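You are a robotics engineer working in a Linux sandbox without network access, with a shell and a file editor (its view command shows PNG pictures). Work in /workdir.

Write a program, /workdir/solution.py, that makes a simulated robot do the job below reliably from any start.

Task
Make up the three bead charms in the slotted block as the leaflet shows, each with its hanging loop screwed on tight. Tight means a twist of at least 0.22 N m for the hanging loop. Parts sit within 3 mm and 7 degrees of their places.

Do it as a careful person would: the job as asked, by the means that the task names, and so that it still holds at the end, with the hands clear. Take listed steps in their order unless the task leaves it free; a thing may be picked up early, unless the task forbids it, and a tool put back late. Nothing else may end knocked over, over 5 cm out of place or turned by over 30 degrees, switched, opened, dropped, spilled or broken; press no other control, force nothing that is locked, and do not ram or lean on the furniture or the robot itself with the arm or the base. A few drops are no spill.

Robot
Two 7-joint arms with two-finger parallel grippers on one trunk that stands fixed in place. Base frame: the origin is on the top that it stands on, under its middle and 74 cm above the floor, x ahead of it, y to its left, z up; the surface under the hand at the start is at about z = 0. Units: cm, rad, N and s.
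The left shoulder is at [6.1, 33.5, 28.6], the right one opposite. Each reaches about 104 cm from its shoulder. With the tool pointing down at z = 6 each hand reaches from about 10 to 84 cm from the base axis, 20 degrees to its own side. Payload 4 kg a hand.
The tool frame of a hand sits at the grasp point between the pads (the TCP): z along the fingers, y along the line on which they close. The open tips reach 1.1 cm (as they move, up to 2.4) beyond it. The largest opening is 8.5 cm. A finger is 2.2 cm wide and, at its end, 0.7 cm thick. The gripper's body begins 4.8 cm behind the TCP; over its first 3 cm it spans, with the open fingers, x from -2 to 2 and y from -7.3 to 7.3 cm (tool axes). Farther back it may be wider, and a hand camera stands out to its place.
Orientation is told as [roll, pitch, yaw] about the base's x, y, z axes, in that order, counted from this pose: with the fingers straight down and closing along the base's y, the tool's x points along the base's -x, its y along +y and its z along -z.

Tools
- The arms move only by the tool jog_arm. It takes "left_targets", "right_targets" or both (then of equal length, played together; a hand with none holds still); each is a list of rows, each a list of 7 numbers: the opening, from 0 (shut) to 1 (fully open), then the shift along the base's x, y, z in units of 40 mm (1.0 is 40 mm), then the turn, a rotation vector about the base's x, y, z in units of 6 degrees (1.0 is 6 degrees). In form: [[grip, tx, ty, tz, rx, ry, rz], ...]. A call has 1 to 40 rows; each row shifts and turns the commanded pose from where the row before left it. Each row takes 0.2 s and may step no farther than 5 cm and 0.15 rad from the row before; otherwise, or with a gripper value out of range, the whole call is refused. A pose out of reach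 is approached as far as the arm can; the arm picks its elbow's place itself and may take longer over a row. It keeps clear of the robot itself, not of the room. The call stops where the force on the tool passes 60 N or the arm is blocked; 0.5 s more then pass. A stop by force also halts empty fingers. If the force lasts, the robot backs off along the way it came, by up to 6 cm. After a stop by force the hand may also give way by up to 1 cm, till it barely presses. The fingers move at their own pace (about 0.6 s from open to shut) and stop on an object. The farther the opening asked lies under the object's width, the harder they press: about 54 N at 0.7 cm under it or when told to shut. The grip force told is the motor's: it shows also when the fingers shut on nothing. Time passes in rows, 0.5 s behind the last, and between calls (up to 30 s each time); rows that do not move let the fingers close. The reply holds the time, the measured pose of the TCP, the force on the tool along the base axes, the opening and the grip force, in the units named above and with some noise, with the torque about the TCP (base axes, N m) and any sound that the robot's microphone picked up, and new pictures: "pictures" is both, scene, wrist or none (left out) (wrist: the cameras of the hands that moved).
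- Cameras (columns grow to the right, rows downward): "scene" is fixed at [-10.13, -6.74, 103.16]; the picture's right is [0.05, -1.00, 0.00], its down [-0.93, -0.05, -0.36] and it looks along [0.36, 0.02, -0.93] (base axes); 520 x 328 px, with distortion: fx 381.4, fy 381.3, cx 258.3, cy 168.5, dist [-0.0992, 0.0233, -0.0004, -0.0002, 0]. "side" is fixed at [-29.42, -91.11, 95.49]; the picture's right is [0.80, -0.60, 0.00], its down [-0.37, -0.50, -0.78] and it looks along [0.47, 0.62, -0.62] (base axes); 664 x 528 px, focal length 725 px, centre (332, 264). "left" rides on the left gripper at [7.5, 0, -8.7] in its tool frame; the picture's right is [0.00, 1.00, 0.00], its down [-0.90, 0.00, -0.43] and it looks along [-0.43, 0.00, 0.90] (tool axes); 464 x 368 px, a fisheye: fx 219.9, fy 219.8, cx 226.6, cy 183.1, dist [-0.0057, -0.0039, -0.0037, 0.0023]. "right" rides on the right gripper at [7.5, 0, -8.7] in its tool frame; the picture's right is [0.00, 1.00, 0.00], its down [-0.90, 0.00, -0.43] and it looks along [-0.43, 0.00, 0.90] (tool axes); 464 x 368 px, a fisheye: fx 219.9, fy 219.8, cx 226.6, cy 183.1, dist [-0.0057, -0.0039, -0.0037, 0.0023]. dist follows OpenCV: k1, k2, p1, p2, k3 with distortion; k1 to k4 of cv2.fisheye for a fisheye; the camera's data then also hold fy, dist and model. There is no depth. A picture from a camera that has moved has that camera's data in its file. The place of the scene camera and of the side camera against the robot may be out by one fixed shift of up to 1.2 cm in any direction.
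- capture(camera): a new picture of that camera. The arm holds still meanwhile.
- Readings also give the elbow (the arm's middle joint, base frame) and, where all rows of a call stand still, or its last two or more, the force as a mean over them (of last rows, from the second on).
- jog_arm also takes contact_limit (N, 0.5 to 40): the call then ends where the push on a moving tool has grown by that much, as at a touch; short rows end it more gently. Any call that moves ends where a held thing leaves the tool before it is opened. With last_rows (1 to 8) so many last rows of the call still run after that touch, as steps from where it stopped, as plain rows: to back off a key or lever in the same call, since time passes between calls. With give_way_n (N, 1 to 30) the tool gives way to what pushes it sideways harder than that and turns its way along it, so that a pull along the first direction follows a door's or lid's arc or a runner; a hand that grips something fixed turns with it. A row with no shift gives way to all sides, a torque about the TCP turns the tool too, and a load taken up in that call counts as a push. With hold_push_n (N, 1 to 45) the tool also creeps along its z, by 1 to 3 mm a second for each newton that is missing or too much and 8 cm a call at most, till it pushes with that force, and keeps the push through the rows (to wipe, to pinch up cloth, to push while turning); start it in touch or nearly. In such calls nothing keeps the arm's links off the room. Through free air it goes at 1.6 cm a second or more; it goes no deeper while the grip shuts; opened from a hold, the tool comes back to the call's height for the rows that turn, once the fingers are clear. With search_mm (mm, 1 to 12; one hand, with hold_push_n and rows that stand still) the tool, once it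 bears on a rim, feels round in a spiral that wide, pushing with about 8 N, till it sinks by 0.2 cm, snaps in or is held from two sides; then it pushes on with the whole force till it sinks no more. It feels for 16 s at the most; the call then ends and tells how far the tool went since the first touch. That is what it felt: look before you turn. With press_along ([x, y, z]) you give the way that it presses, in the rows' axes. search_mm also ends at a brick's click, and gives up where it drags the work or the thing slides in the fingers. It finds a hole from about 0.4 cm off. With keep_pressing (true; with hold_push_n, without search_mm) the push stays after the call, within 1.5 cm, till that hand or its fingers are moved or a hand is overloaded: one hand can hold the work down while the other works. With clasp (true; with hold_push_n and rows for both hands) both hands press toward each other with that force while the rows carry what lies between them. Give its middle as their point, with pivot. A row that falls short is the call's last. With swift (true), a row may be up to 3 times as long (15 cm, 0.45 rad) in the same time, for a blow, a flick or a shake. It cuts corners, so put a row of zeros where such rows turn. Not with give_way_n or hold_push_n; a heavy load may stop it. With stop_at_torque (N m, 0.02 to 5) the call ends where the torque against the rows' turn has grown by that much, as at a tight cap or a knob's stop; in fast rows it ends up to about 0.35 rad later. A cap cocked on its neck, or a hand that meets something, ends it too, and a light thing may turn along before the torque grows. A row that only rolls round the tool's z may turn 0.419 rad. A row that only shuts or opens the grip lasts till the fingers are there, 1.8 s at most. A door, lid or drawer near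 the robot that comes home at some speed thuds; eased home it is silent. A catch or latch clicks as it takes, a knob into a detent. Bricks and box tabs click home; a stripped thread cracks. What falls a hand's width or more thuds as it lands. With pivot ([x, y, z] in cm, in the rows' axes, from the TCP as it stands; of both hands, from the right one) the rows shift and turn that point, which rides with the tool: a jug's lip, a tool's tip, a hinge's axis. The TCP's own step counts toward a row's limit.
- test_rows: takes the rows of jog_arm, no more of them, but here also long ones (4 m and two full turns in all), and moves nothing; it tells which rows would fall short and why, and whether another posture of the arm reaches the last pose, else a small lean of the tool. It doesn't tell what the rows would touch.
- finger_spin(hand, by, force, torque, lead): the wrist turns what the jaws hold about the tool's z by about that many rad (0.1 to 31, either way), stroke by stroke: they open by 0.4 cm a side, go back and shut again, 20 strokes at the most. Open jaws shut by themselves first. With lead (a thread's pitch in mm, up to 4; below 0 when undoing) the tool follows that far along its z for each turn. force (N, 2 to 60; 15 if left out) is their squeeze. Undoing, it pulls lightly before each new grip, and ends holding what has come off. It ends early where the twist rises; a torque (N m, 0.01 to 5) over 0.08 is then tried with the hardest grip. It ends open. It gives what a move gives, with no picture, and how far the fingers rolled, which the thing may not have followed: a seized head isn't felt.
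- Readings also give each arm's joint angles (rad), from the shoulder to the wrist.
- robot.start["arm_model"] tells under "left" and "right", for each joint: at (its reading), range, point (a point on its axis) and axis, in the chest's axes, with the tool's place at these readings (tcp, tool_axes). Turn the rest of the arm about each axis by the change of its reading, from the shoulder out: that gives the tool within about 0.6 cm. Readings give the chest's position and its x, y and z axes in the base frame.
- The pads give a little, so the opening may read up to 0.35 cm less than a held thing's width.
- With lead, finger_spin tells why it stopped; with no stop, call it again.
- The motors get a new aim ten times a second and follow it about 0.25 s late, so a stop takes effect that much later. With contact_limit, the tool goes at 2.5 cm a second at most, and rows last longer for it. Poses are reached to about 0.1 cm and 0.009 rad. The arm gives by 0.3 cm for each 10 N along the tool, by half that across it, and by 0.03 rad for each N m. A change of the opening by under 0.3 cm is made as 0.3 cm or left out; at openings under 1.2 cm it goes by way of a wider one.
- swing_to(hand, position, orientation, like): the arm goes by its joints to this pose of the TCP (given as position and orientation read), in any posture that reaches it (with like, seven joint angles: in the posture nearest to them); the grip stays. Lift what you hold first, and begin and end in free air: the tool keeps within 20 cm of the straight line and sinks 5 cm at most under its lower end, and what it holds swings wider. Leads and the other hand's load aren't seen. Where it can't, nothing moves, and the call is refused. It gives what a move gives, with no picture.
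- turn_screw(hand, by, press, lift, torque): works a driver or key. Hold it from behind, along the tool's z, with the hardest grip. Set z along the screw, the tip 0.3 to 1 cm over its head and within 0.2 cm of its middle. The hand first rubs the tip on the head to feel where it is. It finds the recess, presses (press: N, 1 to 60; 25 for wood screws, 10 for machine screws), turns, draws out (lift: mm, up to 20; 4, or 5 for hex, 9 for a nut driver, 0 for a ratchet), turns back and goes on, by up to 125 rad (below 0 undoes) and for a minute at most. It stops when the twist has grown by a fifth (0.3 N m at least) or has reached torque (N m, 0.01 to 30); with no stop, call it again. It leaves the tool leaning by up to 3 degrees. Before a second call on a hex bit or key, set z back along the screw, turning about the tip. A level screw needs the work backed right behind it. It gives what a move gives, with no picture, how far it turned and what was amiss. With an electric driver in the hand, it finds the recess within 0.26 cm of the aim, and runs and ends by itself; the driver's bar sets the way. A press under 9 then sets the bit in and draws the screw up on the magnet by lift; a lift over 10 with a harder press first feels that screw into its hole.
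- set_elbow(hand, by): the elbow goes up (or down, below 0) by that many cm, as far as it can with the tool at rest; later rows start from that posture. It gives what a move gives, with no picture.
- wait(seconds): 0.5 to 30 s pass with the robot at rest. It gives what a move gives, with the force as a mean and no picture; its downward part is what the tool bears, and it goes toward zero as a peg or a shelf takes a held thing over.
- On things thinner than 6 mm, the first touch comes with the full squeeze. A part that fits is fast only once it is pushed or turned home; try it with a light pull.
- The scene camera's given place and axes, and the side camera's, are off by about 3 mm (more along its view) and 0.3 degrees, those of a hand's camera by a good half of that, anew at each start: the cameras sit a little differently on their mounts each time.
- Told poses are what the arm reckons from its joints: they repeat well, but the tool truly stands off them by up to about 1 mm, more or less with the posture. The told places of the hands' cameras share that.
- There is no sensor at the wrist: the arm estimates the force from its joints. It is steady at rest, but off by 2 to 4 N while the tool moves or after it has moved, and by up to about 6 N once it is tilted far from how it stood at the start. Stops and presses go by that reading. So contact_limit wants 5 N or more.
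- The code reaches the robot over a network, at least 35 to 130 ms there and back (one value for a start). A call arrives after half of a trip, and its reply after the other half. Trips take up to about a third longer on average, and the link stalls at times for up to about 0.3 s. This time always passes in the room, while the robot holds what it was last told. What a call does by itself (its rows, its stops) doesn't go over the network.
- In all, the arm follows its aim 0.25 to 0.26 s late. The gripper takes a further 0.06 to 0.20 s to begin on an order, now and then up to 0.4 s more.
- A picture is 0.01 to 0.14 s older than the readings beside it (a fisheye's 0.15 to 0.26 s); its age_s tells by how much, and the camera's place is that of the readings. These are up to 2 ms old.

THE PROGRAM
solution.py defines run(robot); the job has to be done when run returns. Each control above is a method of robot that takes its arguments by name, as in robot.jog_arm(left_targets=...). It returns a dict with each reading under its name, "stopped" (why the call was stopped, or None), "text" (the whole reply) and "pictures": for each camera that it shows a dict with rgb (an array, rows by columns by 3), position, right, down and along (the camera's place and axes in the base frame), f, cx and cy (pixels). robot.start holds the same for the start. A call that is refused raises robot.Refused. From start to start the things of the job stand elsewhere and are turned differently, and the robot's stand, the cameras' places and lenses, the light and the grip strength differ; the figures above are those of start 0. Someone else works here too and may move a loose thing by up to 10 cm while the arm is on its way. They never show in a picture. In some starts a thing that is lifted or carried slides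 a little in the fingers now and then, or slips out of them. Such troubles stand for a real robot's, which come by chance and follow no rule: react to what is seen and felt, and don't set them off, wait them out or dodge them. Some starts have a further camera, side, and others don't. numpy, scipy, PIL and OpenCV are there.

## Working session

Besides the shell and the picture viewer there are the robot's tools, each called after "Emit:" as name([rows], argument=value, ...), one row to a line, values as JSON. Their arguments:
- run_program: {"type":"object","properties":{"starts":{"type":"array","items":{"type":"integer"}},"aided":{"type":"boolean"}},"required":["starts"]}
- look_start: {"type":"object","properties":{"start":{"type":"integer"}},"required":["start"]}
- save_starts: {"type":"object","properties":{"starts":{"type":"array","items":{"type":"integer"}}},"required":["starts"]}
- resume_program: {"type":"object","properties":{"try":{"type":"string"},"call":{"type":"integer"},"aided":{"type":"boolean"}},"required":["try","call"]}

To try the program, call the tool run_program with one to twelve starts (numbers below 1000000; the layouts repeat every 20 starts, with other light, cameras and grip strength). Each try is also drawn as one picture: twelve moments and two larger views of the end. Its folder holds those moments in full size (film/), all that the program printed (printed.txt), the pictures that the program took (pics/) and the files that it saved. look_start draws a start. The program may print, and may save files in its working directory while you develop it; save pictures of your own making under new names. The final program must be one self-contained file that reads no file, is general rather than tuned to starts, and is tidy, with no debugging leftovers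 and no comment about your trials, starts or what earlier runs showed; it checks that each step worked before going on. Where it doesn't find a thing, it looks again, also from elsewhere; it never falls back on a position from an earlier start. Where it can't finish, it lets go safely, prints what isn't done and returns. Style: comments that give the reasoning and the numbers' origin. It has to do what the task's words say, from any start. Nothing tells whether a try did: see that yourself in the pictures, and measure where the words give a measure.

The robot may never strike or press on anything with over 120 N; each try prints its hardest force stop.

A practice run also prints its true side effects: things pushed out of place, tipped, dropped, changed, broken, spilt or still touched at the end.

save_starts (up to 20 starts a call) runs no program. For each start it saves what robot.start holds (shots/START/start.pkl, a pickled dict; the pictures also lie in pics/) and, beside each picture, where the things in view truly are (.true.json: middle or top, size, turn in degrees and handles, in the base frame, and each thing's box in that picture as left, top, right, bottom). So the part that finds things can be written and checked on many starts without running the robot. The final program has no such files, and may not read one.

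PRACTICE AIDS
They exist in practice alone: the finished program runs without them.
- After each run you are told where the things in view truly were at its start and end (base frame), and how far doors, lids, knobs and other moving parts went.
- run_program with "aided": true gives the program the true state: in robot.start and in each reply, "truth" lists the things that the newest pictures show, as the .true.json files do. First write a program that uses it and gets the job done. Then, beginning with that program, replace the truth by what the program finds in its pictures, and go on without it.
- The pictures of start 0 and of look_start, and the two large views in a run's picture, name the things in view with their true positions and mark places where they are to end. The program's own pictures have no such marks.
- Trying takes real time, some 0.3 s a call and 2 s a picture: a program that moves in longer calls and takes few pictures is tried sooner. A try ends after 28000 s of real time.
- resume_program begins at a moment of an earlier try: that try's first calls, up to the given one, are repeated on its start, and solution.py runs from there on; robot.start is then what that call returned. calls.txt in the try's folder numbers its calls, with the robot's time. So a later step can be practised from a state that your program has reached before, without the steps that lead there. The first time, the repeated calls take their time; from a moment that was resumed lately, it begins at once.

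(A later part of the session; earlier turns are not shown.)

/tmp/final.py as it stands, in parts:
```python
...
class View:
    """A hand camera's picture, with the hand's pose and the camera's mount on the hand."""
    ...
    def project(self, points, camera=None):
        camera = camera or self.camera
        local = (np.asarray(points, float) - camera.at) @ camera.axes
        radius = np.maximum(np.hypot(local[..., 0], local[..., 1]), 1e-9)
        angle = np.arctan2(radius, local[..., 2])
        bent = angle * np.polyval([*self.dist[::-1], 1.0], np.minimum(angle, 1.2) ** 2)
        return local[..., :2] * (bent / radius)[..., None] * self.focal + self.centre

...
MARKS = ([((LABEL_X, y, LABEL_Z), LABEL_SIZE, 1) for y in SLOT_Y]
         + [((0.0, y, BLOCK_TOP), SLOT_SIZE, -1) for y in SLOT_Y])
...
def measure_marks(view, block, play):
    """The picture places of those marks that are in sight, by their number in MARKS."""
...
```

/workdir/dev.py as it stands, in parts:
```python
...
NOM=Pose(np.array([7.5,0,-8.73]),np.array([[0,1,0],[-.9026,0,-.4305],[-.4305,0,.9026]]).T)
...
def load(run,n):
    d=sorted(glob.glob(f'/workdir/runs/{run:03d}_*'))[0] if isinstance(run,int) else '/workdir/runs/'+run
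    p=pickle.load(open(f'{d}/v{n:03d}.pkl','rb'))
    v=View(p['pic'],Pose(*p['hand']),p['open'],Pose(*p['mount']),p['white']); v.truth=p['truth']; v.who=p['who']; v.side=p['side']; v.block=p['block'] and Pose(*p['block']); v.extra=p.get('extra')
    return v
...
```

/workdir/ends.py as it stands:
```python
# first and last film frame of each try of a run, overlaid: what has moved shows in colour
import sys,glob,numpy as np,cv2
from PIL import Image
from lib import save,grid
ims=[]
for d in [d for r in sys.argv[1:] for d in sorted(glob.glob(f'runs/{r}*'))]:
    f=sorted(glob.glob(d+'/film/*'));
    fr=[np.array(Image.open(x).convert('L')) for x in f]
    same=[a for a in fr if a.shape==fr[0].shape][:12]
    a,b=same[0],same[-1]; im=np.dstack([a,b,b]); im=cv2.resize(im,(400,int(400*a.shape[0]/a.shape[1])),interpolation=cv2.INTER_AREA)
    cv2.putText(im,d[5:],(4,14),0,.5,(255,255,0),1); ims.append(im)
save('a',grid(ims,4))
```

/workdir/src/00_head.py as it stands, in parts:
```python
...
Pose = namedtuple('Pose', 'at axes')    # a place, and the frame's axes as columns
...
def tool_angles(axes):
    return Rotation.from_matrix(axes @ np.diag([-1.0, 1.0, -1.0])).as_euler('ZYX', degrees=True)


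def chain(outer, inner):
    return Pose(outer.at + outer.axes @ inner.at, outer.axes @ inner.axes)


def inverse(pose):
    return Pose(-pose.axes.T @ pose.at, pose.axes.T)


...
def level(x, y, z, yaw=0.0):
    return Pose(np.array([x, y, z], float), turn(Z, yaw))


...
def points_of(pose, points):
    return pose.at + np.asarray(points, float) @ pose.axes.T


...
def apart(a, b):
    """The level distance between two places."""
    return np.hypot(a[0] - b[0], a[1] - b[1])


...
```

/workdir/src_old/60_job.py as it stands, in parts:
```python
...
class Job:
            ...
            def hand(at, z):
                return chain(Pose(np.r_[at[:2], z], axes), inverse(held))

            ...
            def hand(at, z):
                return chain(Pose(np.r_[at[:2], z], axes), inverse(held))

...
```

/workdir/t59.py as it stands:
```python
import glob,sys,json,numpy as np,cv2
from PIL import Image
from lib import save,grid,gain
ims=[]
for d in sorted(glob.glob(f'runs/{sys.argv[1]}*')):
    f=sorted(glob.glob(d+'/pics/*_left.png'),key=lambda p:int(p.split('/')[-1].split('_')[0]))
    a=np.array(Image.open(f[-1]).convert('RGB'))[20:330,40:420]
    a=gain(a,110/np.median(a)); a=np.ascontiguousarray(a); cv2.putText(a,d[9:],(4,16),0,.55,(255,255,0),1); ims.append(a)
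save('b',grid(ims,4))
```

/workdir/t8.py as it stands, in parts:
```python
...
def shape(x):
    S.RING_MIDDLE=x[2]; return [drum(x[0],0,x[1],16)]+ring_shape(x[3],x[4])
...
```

View /workdir/v/ends33.png

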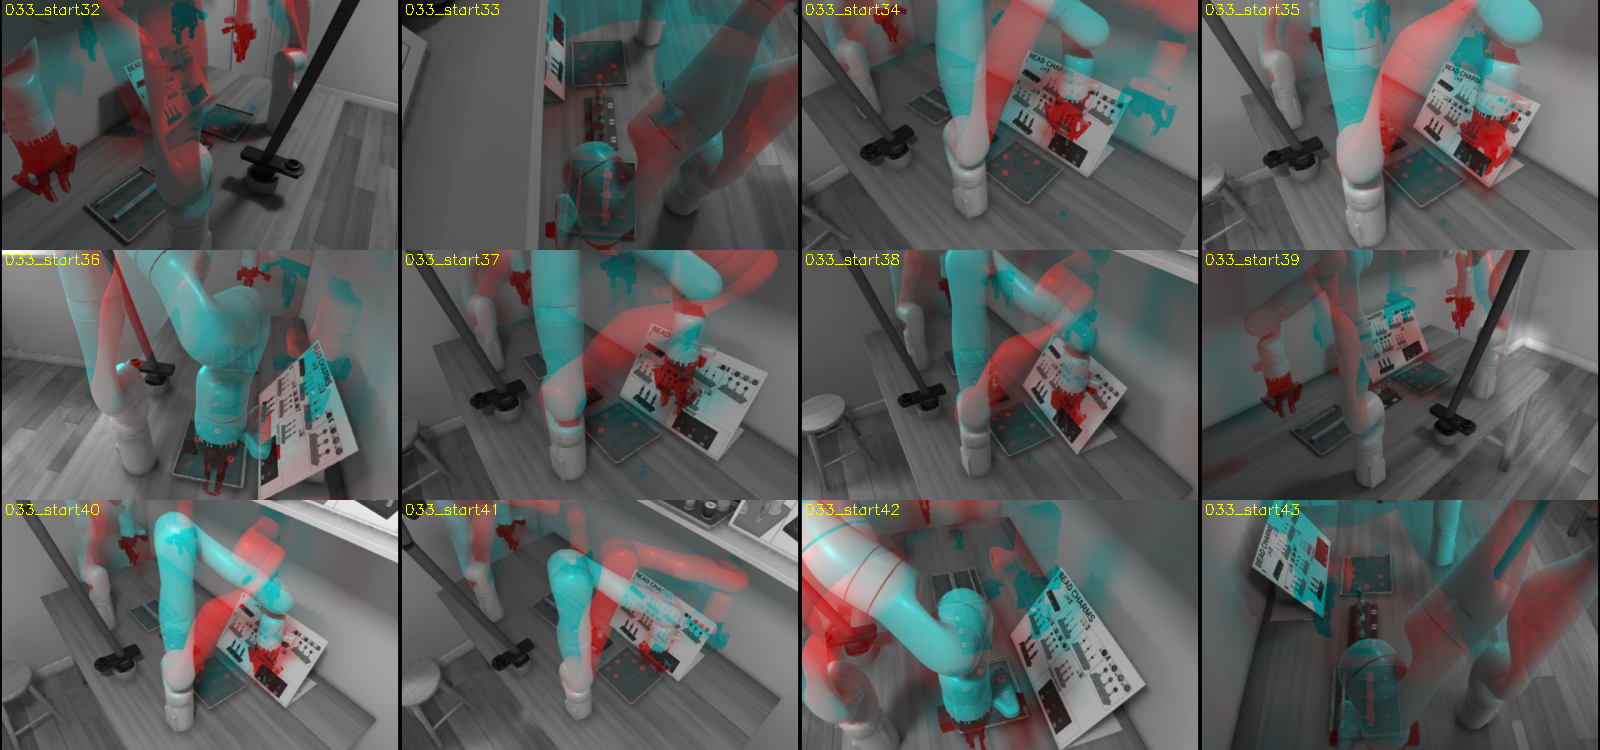

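View /workdir/v/b.png

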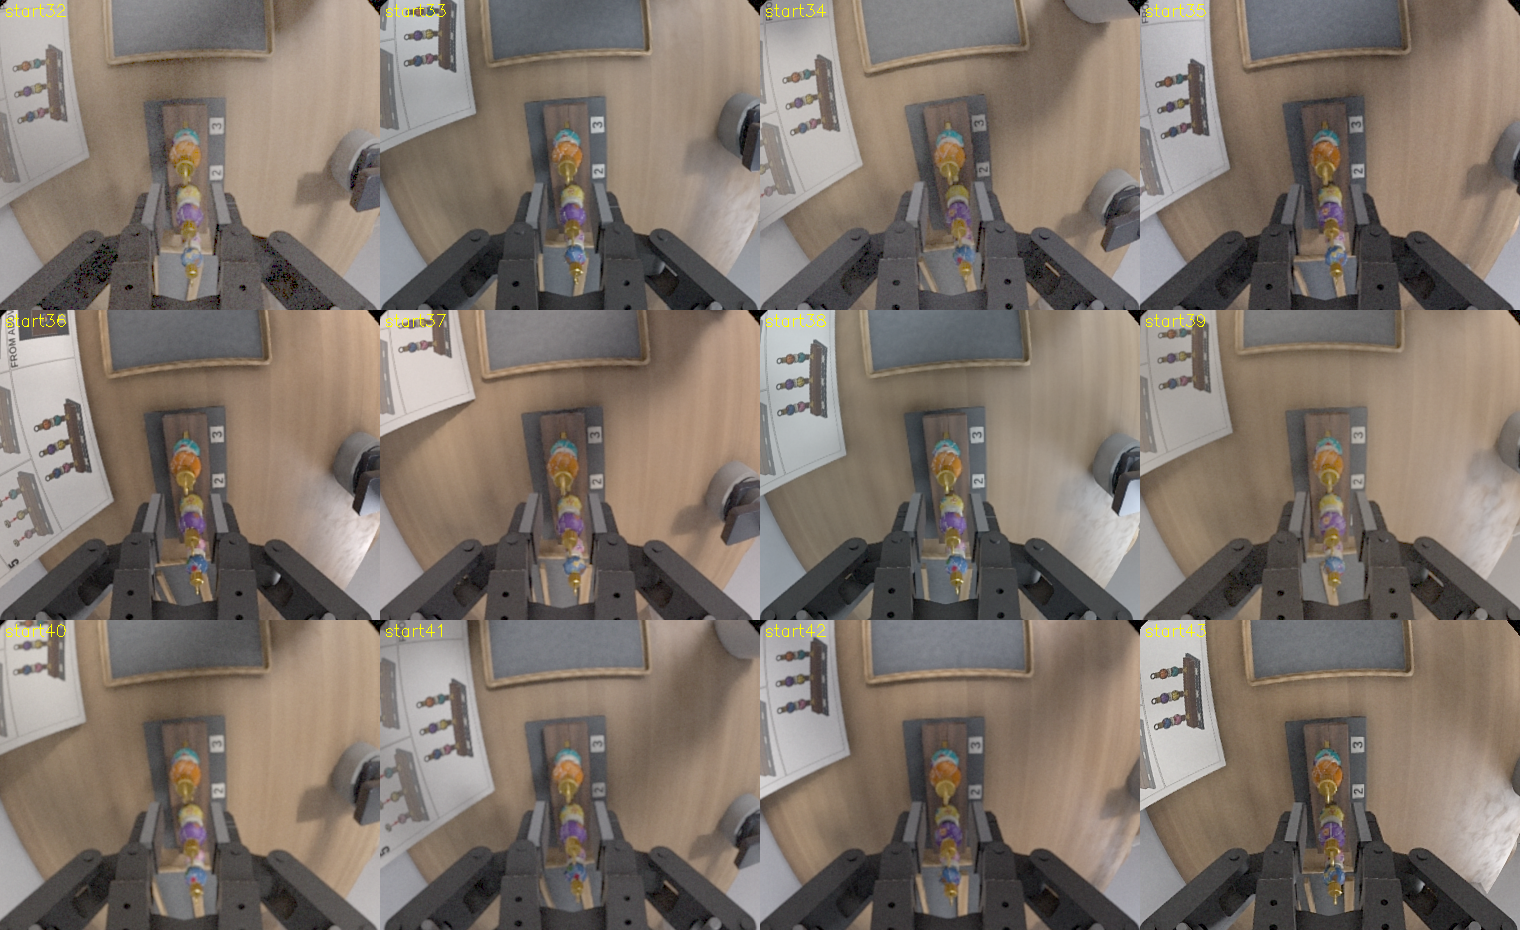

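Emit:
run_program(starts=[1004,2005,3006,4007,5008,6009,7010,8011,91014,502015,73018,640019], aided=false)

```text
start 1004: the program ran to its end; ended at 1776 s after 991 calls; force stops 0; side effects: none; picture: runs/034_start1004/film.png
truly, at the start (base frame, cm): charm bar middle [29.7, 44.0, 2.2], turned -87.0 degrees; dark wooden bead middle [26.7, -12.6, 1.2], turned 160.0 degrees; confetti bead middle [21.2, -7.8, 1.8], turned -180.0 degrees; spacer disc middle [32.2, -17.4, 1.0], turned -160.0 degrees; confetti bead middle [22.3, -33.8, 1.3], turned 161.0 degrees; charm bar middle [30.1, 38.2, 2.2], turned -87.0 degrees; dark wooden bead middle [22.8, -16.7, 1.2], turned 169.0 degrees; confetti bead middle [32.2, -12.6, 1.8], turned -130.0 degrees; spacer disc middle [26.7, -7.8, 1.0], turned -110.0 degrees; confetti bead middle [26.7, -22.2, 1.8], turned -90.0 degrees; charm bar middle [30.4, 32.4, 2.2], turned -87.0 degrees; dark wooden bead middle [32.2, -22.2, 1.2], turned -100.0 degrees; confetti bead middle [26.7, -17.4, 1.8], turned -80.0 degrees; spacer disc middle [21.2, -12.6, 1.0], turned -60.0 degrees; confetti bead middle [32.2, -7.8, 1.8], turned -40.0 degrees; hanging loop middle [21.1, 43.5, 1.9], turned -62.0 degrees
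truly, at the end (base frame, cm): charm bar middle [27.7, 17.5, 6.3], turned -90.0 degrees; dark wooden bead middle [27.7, 17.5, 4.5], turned -168.0 degrees; confetti bead middle [27.8, 17.5, 6.4], turned -171.0 degrees; spacer disc middle [27.7, 4.5, 8.1], turned -152.0 degrees; confetti bead middle [27.7, 17.5, 9.8], turned -131.0 degrees; charm bar middle [27.7, 11.0, 6.3], turned -92.0 degrees; dark wooden bead middle [27.7, 11.0, 4.5], turned 171.0 degrees; confetti bead middle [27.7, 11.1, 6.4], turned -141.0 degrees; spacer disc middle [27.8, 11.1, 8.1], turned -102.0 degrees; confetti bead middle [27.7, 11.1, 9.8], turned -102.0 degrees; charm bar middle [27.7, 4.5, 6.3], turned -92.0 degrees; dark wooden bead middle [27.6, 4.4, 4.5], turned -108.0 degrees; confetti bead middle [27.7, 4.5, 6.4], turned -63.0 degrees; spacer disc middle [27.7, 17.5, 8.1], turned -42.0 degrees; confetti bead middle [27.6, 4.5, 9.8], turned -43.0 degrees; hanging loop middle [27.7, 4.5, 12.6], turned 88.0 degrees
All three charms are made up, with their loops screwed on tight.

start 2005: the program ran to its end; ended at 2407 s after 1262 calls; force stops 0; side effects: none; picture: runs/034_start2005/film.png
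truly, at the start (base frame, cm): charm bar middle [32.9, 32.8, 2.2], turned -99.0 degrees; dark wooden bead middle [27.1, -21.7, 1.2], turned 163.0 degrees; confetti bead middle [21.4, -17.2, 1.8], turned -177.0 degrees; spacer disc middle [32.8, -26.3, 1.0], turned -157.0 degrees; confetti bead middle [22.1, -31.6, 1.8], turned -137.0 degrees; charm bar middle [32.0, 27.1, 2.2], turned -99.0 degrees; dark wooden bead middle [21.0, -43.9, 0.7], turned 21.0 degrees; confetti bead middle [32.6, -21.5, 1.8], turned -127.0 degrees; spacer disc middle [26.9, -17.0, 1.0], turned -107.0 degrees; confetti bead middle [27.6, -31.3, 1.8], turned -87.0 degrees; charm bar middle [31.0, 21.3, 2.2], turned -99.0 degrees; dark wooden bead middle [33.1, -31.1, 1.2], turned -97.0 degrees; confetti bead middle [27.3, -26.5, 1.8], turned -77.0 degrees; spacer disc middle [21.6, -22.0, 1.0], turned -57.0 degrees; confetti bead middle [32.4, -16.7, 1.8], turned -37.0 degrees; hanging loop middle [24.4, 34.2, 1.9], turned -74.0 degrees
truly, at the end (base frame, cm): charm bar middle [27.7, 7.5, 6.3], turned -92.0 degrees; dark wooden bead middle [27.6, 7.5, 4.5], turned -174.0 degrees; confetti bead middle [27.6, 7.5, 6.4], turned 158.0 degrees; spacer disc middle [27.7, 1.1, 8.1], turned -154.0 degrees; confetti bead middle [27.6, 7.5, 9.8], turned -46.0 degrees; charm bar middle [27.7, 1.1, 6.3], turned -93.0 degrees; dark wooden bead middle [27.8, -5.5, 4.5], turned 24.0 degrees; confetti bead middle [27.7, 1.0, 6.4], turned -120.0 degrees; spacer disc middle [27.7, -5.4, 8.1], turned -109.0 degrees; confetti bead middle [27.7, 1.1, 9.8], turned 0.0 degrees; charm bar middle [27.7, -5.5, 6.3], turned -92.0 degrees; dark wooden bead middle [27.7, 1.1, 4.5], turned -101.0 degrees;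 confetti bead middle [27.7, -5.5, 6.4], turned -51.0 degrees; spacer disc middle [27.7, 7.5, 8.1], turned -43.0 degrees; confetti bead middle [27.7, -5.5, 9.8], turned -53.0 degrees; hanging loop middle [27.7, -5.6, 12.6], turned -93.0 degrees
Charm 1, loop: it slipped out of the fingers.
Charm 1, loop: it has to be put down upright and within reach.
Charm 1, loop: the jaws did not get it.
Charm 1, loop: it has to be put down upright and within reach.
Charm 1, loop: it slipped out of the fingers.
Charm 1, loop: it has to be put down upright and within reach.
Charm 1, loop: it has to be put down upright and within reach.
All three charms are made up, with their loops screwed on tight.

start 3006: the program ran to its end; ended at 1906 s after 1069 calls; force stops 0; side effects: none; picture: runs/034_start3006/film.png
truly, at the start (base frame, cm): charm bar middle [36.3, 23.7, 2.2], turned -93.0 degrees; dark wooden bead middle [31.7, -32.6, 1.2], turned 160.0 degrees; confetti bead middle [26.2, -27.8, 1.8], turned -180.0 degrees; spacer disc middle [37.2, -37.4, 1.0], turned -160.0 degrees; confetti bead middle [26.2, -42.2, 1.8], turned -140.0 degrees; charm bar middle [35.9, 17.8, 2.2], turned -93.0 degrees; dark wooden bead middle [26.2, -37.4, 1.2], turned -150.0 degrees; confetti bead middle [37.2, -32.6, 1.8], turned -130.0 degrees; spacer disc middle [31.7, -27.8, 1.0], turned -110.0 degrees; confetti bead middle [31.7, -42.2, 1.8], turned -90.0 degrees; charm bar middle [35.6, 12.0, 2.2], turned -93.0 degrees; dark wooden bead middle [37.2, -42.2, 1.2], turned -100.0 degrees; confetti bead middle [31.7, -37.4, 1.8], turned -80.0 degrees; spacer disc middle [26.2, -32.6, 1.0], turned -60.0 degrees; confetti bead middle [37.2, -27.8, 1.8], turned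 -40.0 degrees; hanging loop middle [27.6, 24.1, 1.9], turned -68.0 degrees
truly, at the end (base frame, cm): charm bar middle [32.7, -2.4, 6.3], turned -92.0 degrees; dark wooden bead middle [32.8, -2.4, 4.5], turned -152.0 degrees; confetti bead middle [32.8, -2.4, 6.4], turned -172.0 degrees; spacer disc middle [32.7, -15.4, 8.1], turned -74.0 degrees; confetti bead middle [32.7, -2.4, 9.8], turned -43.0 degrees; charm bar middle [32.7, -8.9, 6.3], turned -92.0 degrees; dark wooden bead middle [32.7, -8.9, 4.5], turned -97.0 degrees; confetti bead middle [32.8, -8.9, 6.4], turned -41.0 degrees; spacer disc middle [32.7, -8.9, 8.1], turned -72.0 degrees; confetti bead middle [32.7, -8.9, 9.8], turned 145.0 degrees; charm bar middle [32.7, -15.4, 6.3], turned -93.0 degrees; dark wooden bead middle [32.7, -15.4, 4.5], turned -16.0 degrees; confetti bead middle [32.7, -15.4, 6.4], turned -3.0 degrees; spacer disc middle [32.8, -2.4, 8.1], turned 27.0 degrees; confetti bead middle [32.7, -15.4, 9.8], turned -75.0 degrees; hanging loop middle [32.7, -15.5, 12.6], turned -93.0 degrees
Charm 2, purple: it has to be put down upright and within reach.
Charm 2, purple: it has to be put down upright and within reach.
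All three charms are made up, with their loops screwed on tight.

start 4007: the program ran to its end; ended at 1988 s after 1011 calls; force stops 0; side effects: none; picture: runs/034_start4007/film.png
truly, at the start (base frame, cm): charm bar middle [30.4, 32.1, 2.2], turned -90.0 degrees; dark wooden bead middle [26.7, -22.6, 1.2], turned 160.0 degrees; confetti bead middle [21.2, -17.8, 1.8], turned -180.0 degrees; spacer disc middle [32.2, -27.4, 1.0], turned -160.0 degrees; confetti bead middle [21.2, -32.2, 1.8], turned -140.0 degrees; charm bar middle [30.5, 26.2, 2.2], turned -90.0 degrees; dark wooden bead middle [21.2, -27.4, 1.2], turned -150.0 degrees; confetti bead middle [32.2, -22.6, 1.8], turned -130.0 degrees; spacer disc middle [26.7, -17.8, 1.0], turned -110.0 degrees; confetti bead middle [26.7, -32.2, 1.8], turned -90.0 degrees; charm bar middle [30.5, 20.4, 2.2], turned -90.0 degrees; dark wooden bead middle [32.2, -32.2, 1.2], turned -100.0 degrees; confetti bead middle [26.7, -27.4, 1.8], turned -80.0 degrees; spacer disc middle [21.2, -22.6, 1.0], turned -60.0 degrees; confetti bead middle [32.2, -17.8, 1.8], turned -40.0 degrees; hanging loop middle [21.8, 32.0, 1.9], turned -65.0 degrees
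truly, at the end (base frame, cm): charm bar middle [27.7, 7.5, 6.3], turned -92.0 degrees; dark wooden bead middle [27.8, 7.5, 4.5], turned 178.0 degrees; confetti bead middle [27.8, 7.5, 6.4], turned 155.0 degrees; spacer disc middle [27.6, -5.4, 8.1], turned -164.0 degrees; confetti bead middle [27.7, 7.6, 9.8], turned -42.0 degrees; charm bar middle [27.7, 1.0, 6.3], turned -91.0 degrees; dark wooden bead middle [27.7, 1.0, 4.5], turned -121.0 degrees; confetti bead middle [27.7, 1.1, 6.4], turned -121.0 degrees; spacer disc middle [27.7, 1.0, 8.1], turned -100.0 degrees; confetti bead middle [27.7, 1.0, 9.8], turned 19.0 degrees; charm bar middle [27.7, -5.5, 6.3], turned -92.0 degrees; dark wooden bead middle [27.7, -5.5, 4.5], turned -108.0 degrees; confetti bead middle [27.6, -5.4, 6.4], turned -54.0 degrees; spacer disc middle [27.6, 7.5, 8.1], turned -33.0 degrees; confetti bead middle [27.6, -5.4, 9.8], turned -54.0 degrees; hanging loop middle [27.7, 1.0, 12.6], turned -92.0 degrees
Charm 2, loop: the jaws did not get it.
All three charms are made up, with their loops screwed on tight.

start 5008: the program ran to its end; ended at 1846 s after 1019 calls; force stops 0; side effects: none; picture: runs/034_start5008/film.png
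truly, at the start (base frame, cm): charm bar middle [29.7, 40.6, 2.2], turned -91.0 degrees; dark wooden bead middle [27.6, -12.5, 1.2], turned 148.0 degrees; confetti bead middle [23.2, -6.6, 1.8], turned 168.0 degrees; spacer disc middle [31.9, -18.4, 1.0], turned -172.0 degrees; confetti bead middle [20.2, -20.7, 1.8], turned -152.0 degrees; charm bar middle [29.6, 34.8, 2.2], turned -91.0 degrees; dark wooden bead middle [21.2, -26.7, 0.7], turned 131.0 degrees; confetti bead middle [33.0, -13.7, 1.8], turned -142.0 degrees; spacer disc middle [28.6, -7.8, 1.0], turned -122.0 degrees; confetti bead middle [25.5, -21.9, 1.8], turned -102.0 degrees; charm bar middle [29.5, 28.9, 2.2], turned -91.0 degrees; dark wooden bead middle [30.9, -23.0, 1.2], turned -112.0 degrees; confetti bead middle [26.6, -17.2, 1.8], turned -92.0 degrees; spacer disc middle [22.2, -11.3, 1.0], turned -72.0 degrees; confetti bead middle [34.0, -9.0, 1.8], turned -52.0 degrees; hanging loop middle [21.0, 40.7, 1.9], turned -66.0 degrees
truly, at the end (base frame, cm): charm bar middle [27.7, 17.5, 6.3], turned -91.0 degrees; dark wooden bead middle [27.7, 17.6, 4.5], turned 172.0 degrees; confetti bead middle [27.7, 17.6, 6.4], turned 167.0 degrees; spacer disc middle [27.6, 4.6, 8.1], turned -164.0 degrees; confetti bead middle [27.7, 17.6, 9.8], turned -156.0 degrees; charm bar middle [27.7, 11.0, 6.3], turned -92.0 degrees; dark wooden bead middle [27.7, 4.5, 4.5], turned 35.0 degrees; confetti bead middle [27.7, 11.1, 6.4], turned 137.0 degrees; spacer disc middle [27.7, 11.1, 8.1], turned -111.0 degrees; confetti bead middle [27.7, 11.1, 9.8], turned -104.0 degrees; charm bar middle [27.7, 4.5, 6.3], turned -92.0 degrees; dark wooden bead middle [27.7, 11.0, 4.5], turned -94.0 degrees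; confetti bead middle [27.7, 4.6, 6.4], turned -75.0 degrees; spacer disc middle [27.7, 17.6, 8.1], turned -57.0 degrees; confetti bead middle [27.6, 4.6, 9.8], turned -45.0 degrees; hanging loop middle [27.7, 11.1, 12.6], turned 89.0 degrees
Charm 1, loop: it slipped out of the fingers.
All three charms are made up, with their loops screwed on tight.

start 6009: the program ran to its end; ended at 1843 s after 1004 calls; force stops 0; side effects: none; picture: runs/034_start6009/film.png
truly, at the start (base frame, cm): charm bar middle [32.5, 38.5, 2.2], turned -94.0 degrees; dark wooden bead middle [26.7, -17.6, 1.2], turned 160.0 degrees; confetti bead middle [21.2, -12.8, 1.8], turned -180.0 degrees; spacer disc middle [32.2, -22.4, 1.0], turned -160.0 degrees; confetti bead middle [21.2, -27.2, 1.8], turned -140.0 degrees; charm bar middle [32.1, 32.6, 2.2], turned -94.0 degrees; dark wooden bead middle [21.1, -35.0, 0.7], turned -166.0 degrees; confetti bead middle [32.2, -17.6, 1.8], turned -130.0 degrees; spacer disc middle [26.7, -12.8, 1.0], turned -110.0 degrees; confetti bead middle [26.7, -27.2, 1.8], turned -90.0 degrees; charm bar middle [31.6, 26.8, 2.2], turned -94.0 degrees; dark wooden bead middle [32.2, -27.2, 1.2], turned -100.0 degrees; confetti bead middle [26.7, -22.4, 1.8], turned -80.0 degrees; spacer disc middle [21.2, -17.6, 1.0], turned -60.0 degrees; confetti bead middle [32.2, -12.8, 1.8], turned -40.0 degrees; hanging loop middle [23.9, 39.0, 1.9], turned -69.0 degrees
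truly, at the end (base frame, cm): charm bar middle [27.7, 12.5, 6.3], turned -92.0 degrees; dark wooden bead middle [27.7, 12.5, 4.5], turned -178.0 degrees; confetti bead middle [27.8, 12.5, 6.4], turned 177.0 degrees; spacer disc middle [27.7, -0.5, 8.1], turned -68.0 degrees; confetti bead middle [27.8, 12.5, 9.8], turned -163.0 degrees; charm bar middle [27.7, 6.0, 6.3], turned -92.0 degrees; dark wooden bead middle [27.7, -0.5, 4.5], turned 179.0 degrees; confetti bead middle [27.7, 5.9, 6.4], turned -133.0 degrees; spacer disc middle [27.7, 5.9, 8.1], turned -116.0 degrees; confetti bead middle [27.7, 5.9, 9.8], turned 6.0 degrees; charm bar middle [27.7, -0.5, 6.3], turned -93.0 degrees; dark wooden bead middle [27.7, 6.0, 4.5], turned -120.0 degrees; confetti bead middle [27.7, -0.5, 6.4], turned -57.0 degrees; spacer disc middle [27.8, 12.5, 8.1], turned -50.0 degrees; confetti bead middle [27.7, -0.5, 9.8], turned -49.0 degrees; hanging loop middle [27.7, -0.6, 12.6], turned -93.0 degrees
All three charms are made up, with their loops screwed on tight.

start 7010: the program ran to its end; ended at 1773 s after 1038 calls; force stops 0; side effects: none; picture: runs/034_start7010/film.png
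truly, at the start (base frame, cm): charm bar middle [35.4, 22.1, 2.2], turned -88.0 degrees; dark wooden bead middle [31.7, -32.6, 1.2], turned 160.0 degrees; confetti bead middle [26.2, -27.8, 1.8], turned -180.0 degrees; spacer disc middle [37.2, -37.4, 1.0], turned -160.0 degrees; confetti bead middle [26.2, -42.2, 1.8], turned -140.0 degrees; charm bar middle [35.5, 16.2, 2.2], turned -88.0 degrees; dark wooden bead middle [26.2, -37.4, 1.2], turned -150.0 degrees; confetti bead middle [37.2, -32.6, 1.8], turned -130.0 degrees; spacer disc middle [31.7, -27.8, 1.0], turned -110.0 degrees; confetti bead middle [31.7, -42.2, 1.8], turned -90.0 degrees; charm bar middle [35.7, 10.4, 2.2], turned -88.0 degrees; dark wooden bead middle [37.2, -42.2, 1.2], turned -100.0 degrees; confetti bead middle [31.7, -37.4, 1.8], turned -80.0 degrees; spacer disc middle [26.2, -32.6, 1.0], turned -60.0 degrees; confetti bead middle [37.2, -27.8, 1.8], turned -40.0 degrees; hanging loop middle [26.7, 21.8, 1.9], turned -63.0 degrees
truly, at the end (base frame, cm): charm bar middle [32.7, -2.5, 6.3], turned -91.0 degrees; dark wooden bead middle [32.7, -2.5, 4.5], turned -148.0 degrees; confetti bead middle [32.8, -2.5, 6.4], turned -166.0 degrees; spacer disc middle [32.7, -15.4, 8.1], turned -133.0 degrees; confetti bead middle [32.7, -2.5, 9.8], turned -5.0 degrees; charm bar middle [32.7, -8.9, 6.3], turned -92.0 degrees; dark wooden bead middle [32.7, -8.9, 4.5], turned -97.0 degrees; confetti bead middle [32.8, -8.9, 6.4], turned -142.0 degrees; spacer disc middle [32.8, -8.9, 8.1], turned -123.0 degrees; confetti bead middle [32.8, -8.9, 9.8], turned -2.0 degrees; charm bar middle [32.7, -15.5, 6.3], turned -92.0 degrees; dark wooden bead middle [32.7, -15.4, 4.5], turned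 -16.0 degrees; confetti bead middle [32.8, -15.4, 6.4], turned -32.0 degrees; spacer disc middle [32.7, -2.4, 8.1], turned -10.0 degrees; confetti bead middle [32.7, -15.4, 9.8], turned -63.0 degrees; hanging loop middle [32.7, -9.0, 12.6], turned -92.0 degrees
Charm 3, spacer: the jaws did not get it.
Charm 1, blue: it has slid in the fingers.
All three charms are made up, with their loops screwed on tight.

start 8011: the program ran to its end; ended at 2048 s after 1070 calls; force stops 0; side effects: none; picture: runs/034_start8011/film.png
truly, at the start (base frame, cm): charm bar middle [30.7, 33.8, 2.2], turned -85.0 degrees; dark wooden bead middle [27.2, -23.1, 1.2], turned 160.0 degrees; confetti bead middle [21.7, -18.3, 1.8], turned -180.0 degrees; spacer disc middle [32.7, -27.8, 1.0], turned -160.0 degrees; confetti bead middle [21.7, -32.7, 1.8], turned -140.0 degrees; charm bar middle [31.3, 28.0, 2.2], turned -85.0 degrees; dark wooden bead middle [21.7, -27.9, 1.2], turned -150.0 degrees; confetti bead middle [32.7, -23.0, 1.8], turned -130.0 degrees; spacer disc middle [27.2, -18.3, 1.0], turned -110.0 degrees; confetti bead middle [27.2, -32.7, 1.8], turned -90.0 degrees; charm bar middle [31.8, 22.1, 2.2], turned -85.0 degrees; dark wooden bead middle [32.7, -32.6, 1.2], turned -100.0 degrees; confetti bead middle [27.2, -27.9, 1.8], turned -80.0 degrees; spacer disc middle [21.7, -23.1, 1.0], turned -60.0 degrees; confetti bead middle [32.7, -18.2, 1.8], turned -40.0 degrees; hanging loop middle [22.1, 32.9, 1.9], turned -60.0 degrees
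truly, at the end (base frame, cm): charm bar middle [27.7, 7.5, 6.3], turned -92.0 degrees; dark wooden bead middle [27.7, 7.5, 4.5], turned -179.0 degrees; confetti bead middle [27.7, 7.6, 6.4], turned -176.0 degrees; spacer disc middle [27.7, -5.5, 8.1], turned -163.0 degrees; confetti bead middle [27.8, 7.5, 9.8], turned -45.0 degrees; charm bar middle [27.7, 1.1, 6.3], turned -92.0 degrees; dark wooden bead middle [27.6, 1.1, 4.5], turned -120.0 degrees; confetti bead middle [27.7, 1.1, 6.4], turned -121.0 degrees; spacer disc middle [27.7, 1.1, 8.1], turned -101.0 degrees; confetti bead middle [27.7, 1.0, 9.8], turned 20.0 degrees; charm bar middle [27.7, -5.5, 6.3], turned -93.0 degrees; dark wooden bead middle [27.7, -5.4, 4.5], turned -99.0 degrees; confetti bead middle [27.7, -5.5, 6.4], turned -43.0 degrees; spacer disc middle [27.8, 7.5, 8.1], turned -35.0 degrees; confetti bead middle [27.7, -5.6, 9.8], turned -102.0 degrees; hanging loop middle [27.7, -5.6, 12.6], turned -93.0 degrees
Charm 3, orange: it has to be put down upright and within reach.
Charm 3, orange: it has to be put down upright and within reach.
All three charms are made up, with their loops screwed on tight.

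start 91014: the program ran to its end; ended at 1827 s after 1000 calls; force stops 0; side effects: none; picture: runs/034_start91014/film.png
truly, at the start (base frame, cm): charm bar middle [31.5, 21.5, 2.2], turned -87.0 degrees; dark wooden bead middle [26.7, -32.6, 1.2], turned 160.0 degrees; confetti bead middle [21.2, -27.8, 1.8], turned -180.0 degrees; spacer disc middle [32.2, -37.4, 1.0], turned -160.0 degrees; confetti bead middle [21.2, -42.2, 1.8], turned -140.0 degrees; charm bar middle [31.9, 15.6, 2.2], turned -87.0 degrees; dark wooden bead middle [22.1, -55.7, 0.7], turned -40.0 degrees; confetti bead middle [32.2, -32.6, 1.8], turned -130.0 degrees; spacer disc middle [26.7, -27.8, 1.0], turned -110.0 degrees; confetti bead middle [26.7, -42.2, 1.8], turned -90.0 degrees; charm bar middle [32.2, 9.8, 2.2], turned -87.0 degrees; dark wooden bead middle [32.2, -42.2, 1.2], turned -100.0 degrees; confetti bead middle [26.7, -37.4, 1.8], turned -80.0 degrees; spacer disc middle [21.2, -32.6, 1.0], turned -60.0 degrees; confetti bead middle [32.2, -27.8, 1.8], turned -40.0 degrees; hanging loop middle [22.9, 20.9, 1.9], turned -62.0 degrees
truly, at the end (base frame, cm): charm bar middle [27.7, -2.5, 6.3], turned -93.0 degrees; dark wooden bead middle [27.7, -2.5, 4.5], turned -151.0 degrees; confetti bead middle [27.7, -2.4, 6.4], turned -173.0 degrees; spacer disc middle [27.7, -15.5, 8.1], turned -73.0 degrees; confetti bead middle [27.7, -2.5, 9.8], turned -24.0 degrees; charm bar middle [27.7, -9.0, 6.3], turned -92.0 degrees; dark wooden bead middle [27.7, -15.5, 4.5], turned 49.0 degrees; confetti bead middle [27.7, -9.0, 6.4], turned -34.0 degrees; spacer disc middle [27.7, -8.9, 8.1], turned -104.0 degrees; confetti bead middle [27.7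, -9.0, 9.8], turned 6.0 degrees; charm bar middle [27.7, -15.5, 6.3], turned -93.0 degrees; dark wooden bead middle [27.8, -8.9, 4.5], turned -7.0 degrees; confetti bead middle [27.7, -15.5, 6.4], turned -24.0 degrees; spacer disc middle [27.7, -2.5, 8.1], turned -13.0 degrees; confetti bead middle [27.7, -15.5, 9.8], turned -123.0 degrees; hanging loop middle [27.7, -9.0, 12.6], turned -93.0 degrees
All three charms are made up, with their loops screwed on tight.

start 502015: the program ran to its end; ended at 1778 s after 1013 calls; force stops 0; side effects: none; picture: runs/034_start502015/film.png
truly, at the start (base frame, cm): charm bar middle [36.6, 34.8, 2.2], turned -87.0 degrees; dark wooden bead middle [31.7, -22.6, 1.2], turned 160.0 degrees; confetti bead middle [26.2, -17.8, 1.8], turned -180.0 degrees; spacer disc middle [37.2, -27.4, 1.0], turned -160.0 degrees; confetti bead middle [27.0, -32.2, 1.8], turned -4.0 degrees; charm bar middle [36.8, 28.9, 2.2], turned -87.0 degrees; dark wooden bead middle [24.0, -43.0, 0.7], turned 129.0 degrees; confetti bead middle [37.2, -22.6, 1.8], turned -130.0 degrees; spacer disc middle [31.7, -17.8, 1.0], turned -110.0 degrees; confetti bead middle [31.7, -32.2, 1.8], turned -90.0 degrees; charm bar middle [37.1, 23.1, 2.2], turned -87.0 degrees; dark wooden bead middle [37.2, -32.2, 1.2], turned -100.0 degrees; confetti bead middle [31.7, -27.4, 1.8], turned -80.0 degrees; spacer disc middle [26.2, -22.6, 1.0], turned -60.0 degrees; confetti bead middle [37.2, -17.8, 1.8], turned -40.0 degrees; hanging loop middle [27.9, 34.3, 1.9], turned -62.0 degrees
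truly, at the end (base frame, cm): charm bar middle [32.7, 1.1, 6.3], turned -93.0 degrees; dark wooden bead middle [32.7, 7.6, 4.5], turned -160.0 degrees; confetti bead middle [32.8, 7.6, 6.4], turned 177.0 degrees; spacer disc middle [32.7, -5.5, 8.1], turned -162.0 degrees; confetti bead middle [32.8, 7.6, 9.8], turned 100.0 degrees; charm bar middle [32.7, 7.5, 6.3], turned -93.0 degrees; dark wooden bead middle [32.7, -5.5, 4.5], turned 111.0 degrees; confetti bead middle [32.7, 1.0, 6.4], turned -34.0 degrees; spacer disc middle [32.7, 1.0, 8.1], turned -117.0 degrees; confetti bead middle [32.7, 1.0, 9.8], turned -109.0 degrees; charm bar middle [32.7, -5.5, 6.3], turned -92.0 degrees; dark wooden bead middle [32.7, 1.0, 4.5], turned -112.0 degrees; confetti bead middle [32.6, -5.4, 6.4], turned -42.0 degrees; spacer disc middle [32.8, 7.6, 8.1], turned -11.0 degrees; confetti bead middle [32.7, -5.4, 9.8], turned -53.0 degrees; hanging loop middle [32.7, -5.6, 12.6], turned -92.0 degrees
All three charms are made up, with their loops screwed on tight.

start 73018: the program ran to its end; ended at 1914 s after 1005 calls; force stops 0; side effects: none; picture: runs/034_start73018/film.png
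truly, at the start (base frame, cm): charm bar middle [31.4, 31.8, 2.2], turned -95.0 degrees; dark wooden bead middle [26.7, -22.6, 1.2], turned 160.0 degrees; confetti bead middle [21.2, -17.8, 1.8], turned -180.0 degrees; spacer disc middle [32.2, -27.4, 1.0], turned -160.0 degrees; confetti bead middle [21.2, -32.2, 1.8], turned -140.0 degrees; charm bar middle [30.8, 25.9, 2.2], turned -95.0 degrees; dark wooden bead middle [22.7, -39.7, 0.7], turned 10.0 degrees; confetti bead middle [32.2, -22.6, 1.8], turned -130.0 degrees; spacer disc middle [26.7, -17.8, 1.0], turned -110.0 degrees; confetti bead middle [26.7, -32.2, 1.8], turned -90.0 degrees; charm bar middle [30.3, 20.1, 2.2], turned -95.0 degrees; dark wooden bead middle [32.2, -32.2, 1.2], turned -100.0 degrees; confetti bead middle [26.7, -27.4, 1.8], turned -80.0 degrees; spacer disc middle [21.2, -22.6, 1.0], turned -60.0 degrees; confetti bead middle [32.2, -17.8, 1.8], turned -40.0 degrees; hanging loop middle [22.7, 32.5, 1.9], turned -70.0 degrees
truly, at the end (base frame, cm): charm bar middle [27.7, 7.5, 6.3], turned -92.0 degrees; dark wooden bead middle [27.7, 7.5, 4.5], turned -168.0 degrees; confetti bead middle [27.7, 7.5, 6.4], turned 172.0 degrees; spacer disc middle [27.7, -5.5, 8.1], turned -162.0 degrees; confetti bead middle [27.8, 7.5, 9.8], turned -27.0 degrees; charm bar middle [27.7, 1.0, 6.3], turned -91.0 degrees; dark wooden bead middle [27.7, -5.5, 4.5], turned 1.0 degrees; confetti bead middle [27.7, 1.1, 6.4], turned -121.0 degrees; spacer disc middle [27.6, 1.0, 8.1], turned -102.0 degrees; confetti bead middle [27.7, 1.0, 9.8], turned 19.0 degrees; charm bar middle [27.7, -5.5, 6.3], turned -92.0 degrees; dark wooden bead middle [27.7, 1.0, 4.5], turned -109.0 degrees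; confetti bead middle [27.7, -5.5, 6.4], turned -53.0 degrees; spacer disc middle [27.8, 7.5, 8.1], turned -37.0 degrees; confetti bead middle [27.6, -5.5, 9.8], turned -54.0 degrees; hanging loop middle [27.7, 0.9, 12.6], turned -92.0 degrees
All three charms are made up, with their loops screwed on tight.

start 640019: the program ran to its end; ended at 1824 s after 1065 calls; force stops 0; side effects: none; picture: runs/034_start640019/film.png
truly, at the start (base frame, cm): charm bar middle [36.8, 36.4, 2.2], turned -86.0 degrees; dark wooden bead middle [32.9, -19.8, 1.2], turned 157.0 degrees; confetti bead middle [27.6, -14.8, 1.8], turned 177.0 degrees; spacer disc middle [38.2, -24.8, 1.0], turned -163.0 degrees; confetti bead middle [27.0, -29.2, 1.8], turned -143.0 degrees; charm bar middle [37.3, 30.5, 2.2], turned -86.0 degrees; dark wooden bead middle [25.7, -39.2, 0.7], turned 77.0 degrees; confetti bead middle [38.4, -20.0, 1.8], turned -133.0 degrees; spacer disc middle [33.1, -15.0, 1.0], turned -113.0 degrees; confetti bead middle [32.5, -29.4, 1.8], turned -93.0 degrees; charm bar middle [37.7, 24.7, 2.2], turned -86.0 degrees; dark wooden bead middle [37.9, -29.6, 1.2], turned -103.0 degrees; confetti bead middle [32.7, -24.6, 1.8], turned -83.0 degrees; spacer disc middle [27.4, -19.6, 1.0], turned -63.0 degrees; confetti bead middle [38.6, -15.3, 1.8], turned -43.0 degrees; hanging loop middle [28.2, 35.6, 1.9], turned -61.0 degrees
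truly, at the end (base frame, cm): charm bar middle [32.7, 12.5, 6.3], turned -91.0 degrees; dark wooden bead middle [32.8, 12.5, 4.5], turned -179.0 degrees; confetti bead middle [32.8, 12.5, 6.4], turned 177.0 degrees; spacer disc middle [32.8, -0.6, 8.1], turned -164.0 degrees; confetti bead middle [32.7, 12.5, 9.8], turned -154.0 degrees; charm bar middle [32.8, 6.0, 6.3], turned -91.0 degrees; dark wooden bead middle [32.8, -0.7, 4.5], turned 149.0 degrees; confetti bead middle [32.8, 6.0, 6.4], turned 151.0 degrees; spacer disc middle [32.7, 12.5, 8.1], turned -103.0 degrees; confetti bead middle [32.8, 6.0, 9.8], turned -91.0 degrees; charm bar middle [32.9, -0.6, 6.3], turned -91.0 degrees; dark wooden bead middle [32.7, 6.0, 4.5], turned -106.0 degrees; confetti bead middle [32.8, -0.6, 6.4], turned -53.0 degrees; spacer disc middle [32.8, 5.9, 8.1], turned -27.0 degrees; confetti bead middle [32.8, -0.6, 9.8], turned -44.0 degrees; hanging loop middle [32.8, 5.9, 12.6], turned -92.0 degrees
All three charms are made up, with their loops screwed on tight.
```

```bash
cd /workdir; python3 ends.py 034; cp v/a.png v/ends34.png; python3 t59.py 034; python3 - <<'E'
import cv2,numpy as np
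a=cv2.imread('/workdir/v/ends34.png'); b=cv2.imread('/workdir/v/b.png')
b=cv2.resize(b,(a.shape[1],int(b.shape[0]*a.shape[1]/b.shape[1])),interpolation=cv2.INTER_AREA)
cv2.imwrite('/workdir/v/both.png',np.vstack([a,b]))
E
cat > t60.py <<'E'
# block pose in the first calibration views and in the last views, from the saved pictures
import glob,json,sys
from dev import *
from PIL import Image
for run,nom in (('034_start640019',level(32.7,6,0)),('034_start502015',level(32.7,1,0))):
    fs=sorted(glob.glob(f'runs/{run}/pics/*_left.png'),key=lambda p:int(p.split('/')[-1].split('_')[0]))
    out=[]
    for f in fs:
        j=json.load(open(f[:-3]+'json')); j['rgb']=np.array(Image.open(f).convert('RGB'))
        cam=Pose(np.array(j['position']),Rotation.from_matrix(np.array([j[k] for k in('right','down','along')]).T).as_matrix())
        v=View(j,chain(cam,inverse(NOM)),2.6,NOM,(1,1,1))
        if apart(v.hand.at,nom.at)>14: continue
        px={k:p for k,p in measure_marks(v,nom,0.8).items() if k<3}
        if len(px)>=2:
            P=[]
            for k,p in px.items():
                g=points_of(nom,MARKS[k][0]); r=least_squares(lambda d:v.project(g+np.r_[d,0])-p,[0,0]).x; P.append(f'L{k+1} {r[0]:+.2f} {r[1]:+.2f}')
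            out.append(f"{f.split('/')[-1][:4]} yaw {tool_angles(v.hand.axes)[0]:.0f} "+' | '.join(P))
    print(run); print('\n'.join(out[:4]+['...']+out[-4:]))
E
python3 t60.py
```

```text
034_start640019
015_ yaw 180 L1 +0.29 +0.03 | L2 +0.27 +0.04 | L3 +0.29 +0.06
020_ yaw 136 L1 +0.24 -0.24 | L2 +0.24 -0.21 | L3 +0.23 -0.20
024_ yaw 15 L1 -0.28 -0.18 | L2 -0.27 -0.18 | L3 -0.26 -0.18
027_ yaw 135 L2 +0.23 -0.15 | L3 +0.22 -0.16
...
1010 yaw 88 L1 +0.13 -0.48 | L2 +0.19 -0.44 | L3 +0.24 -0.44
1046 yaw 90 L2 +0.20 -0.54 | L3 +0.26 -0.49
1049 yaw 90 L2 +0.19 -0.47 | L3 +0.26 -0.44
1127 yaw 89 L2 +0.19 -0.47 | L3 +0.21 -0.47
034_start502015
014_ yaw -180 L1 +0.29 -0.20 | L2 +0.29 -0.15 | L3 +0.29 -0.08
019_ yaw 130 L1 +0.04 -0.31 | L2 +0.02 -0.23 | L3 +0.00 -0.17
023_ yaw 10 L1 -0.05 +0.07 | L2 -0.04 +0.16 | L3 -0.02 +0.22
026_ yaw 130 L2 -0.01 -0.28 | L3 -0.02 -0.19
...
949_ yaw 87 L1 -0.00 -0.28 | L2 -0.05 -0.20 | L3 -0.06 -0.13
991_ yaw 90 L1 +0.03 -0.44 | L2 -0.01 -0.25 | L3 -0.04 -0.17
994_ yaw 90 L1 +0.00 -0.41 | L2 -0.03 -0.30 | L3 -0.07 -0.16
1073 yaw 85 L2 +0.01 -0.28 | L3 -0.02 -0.18
```

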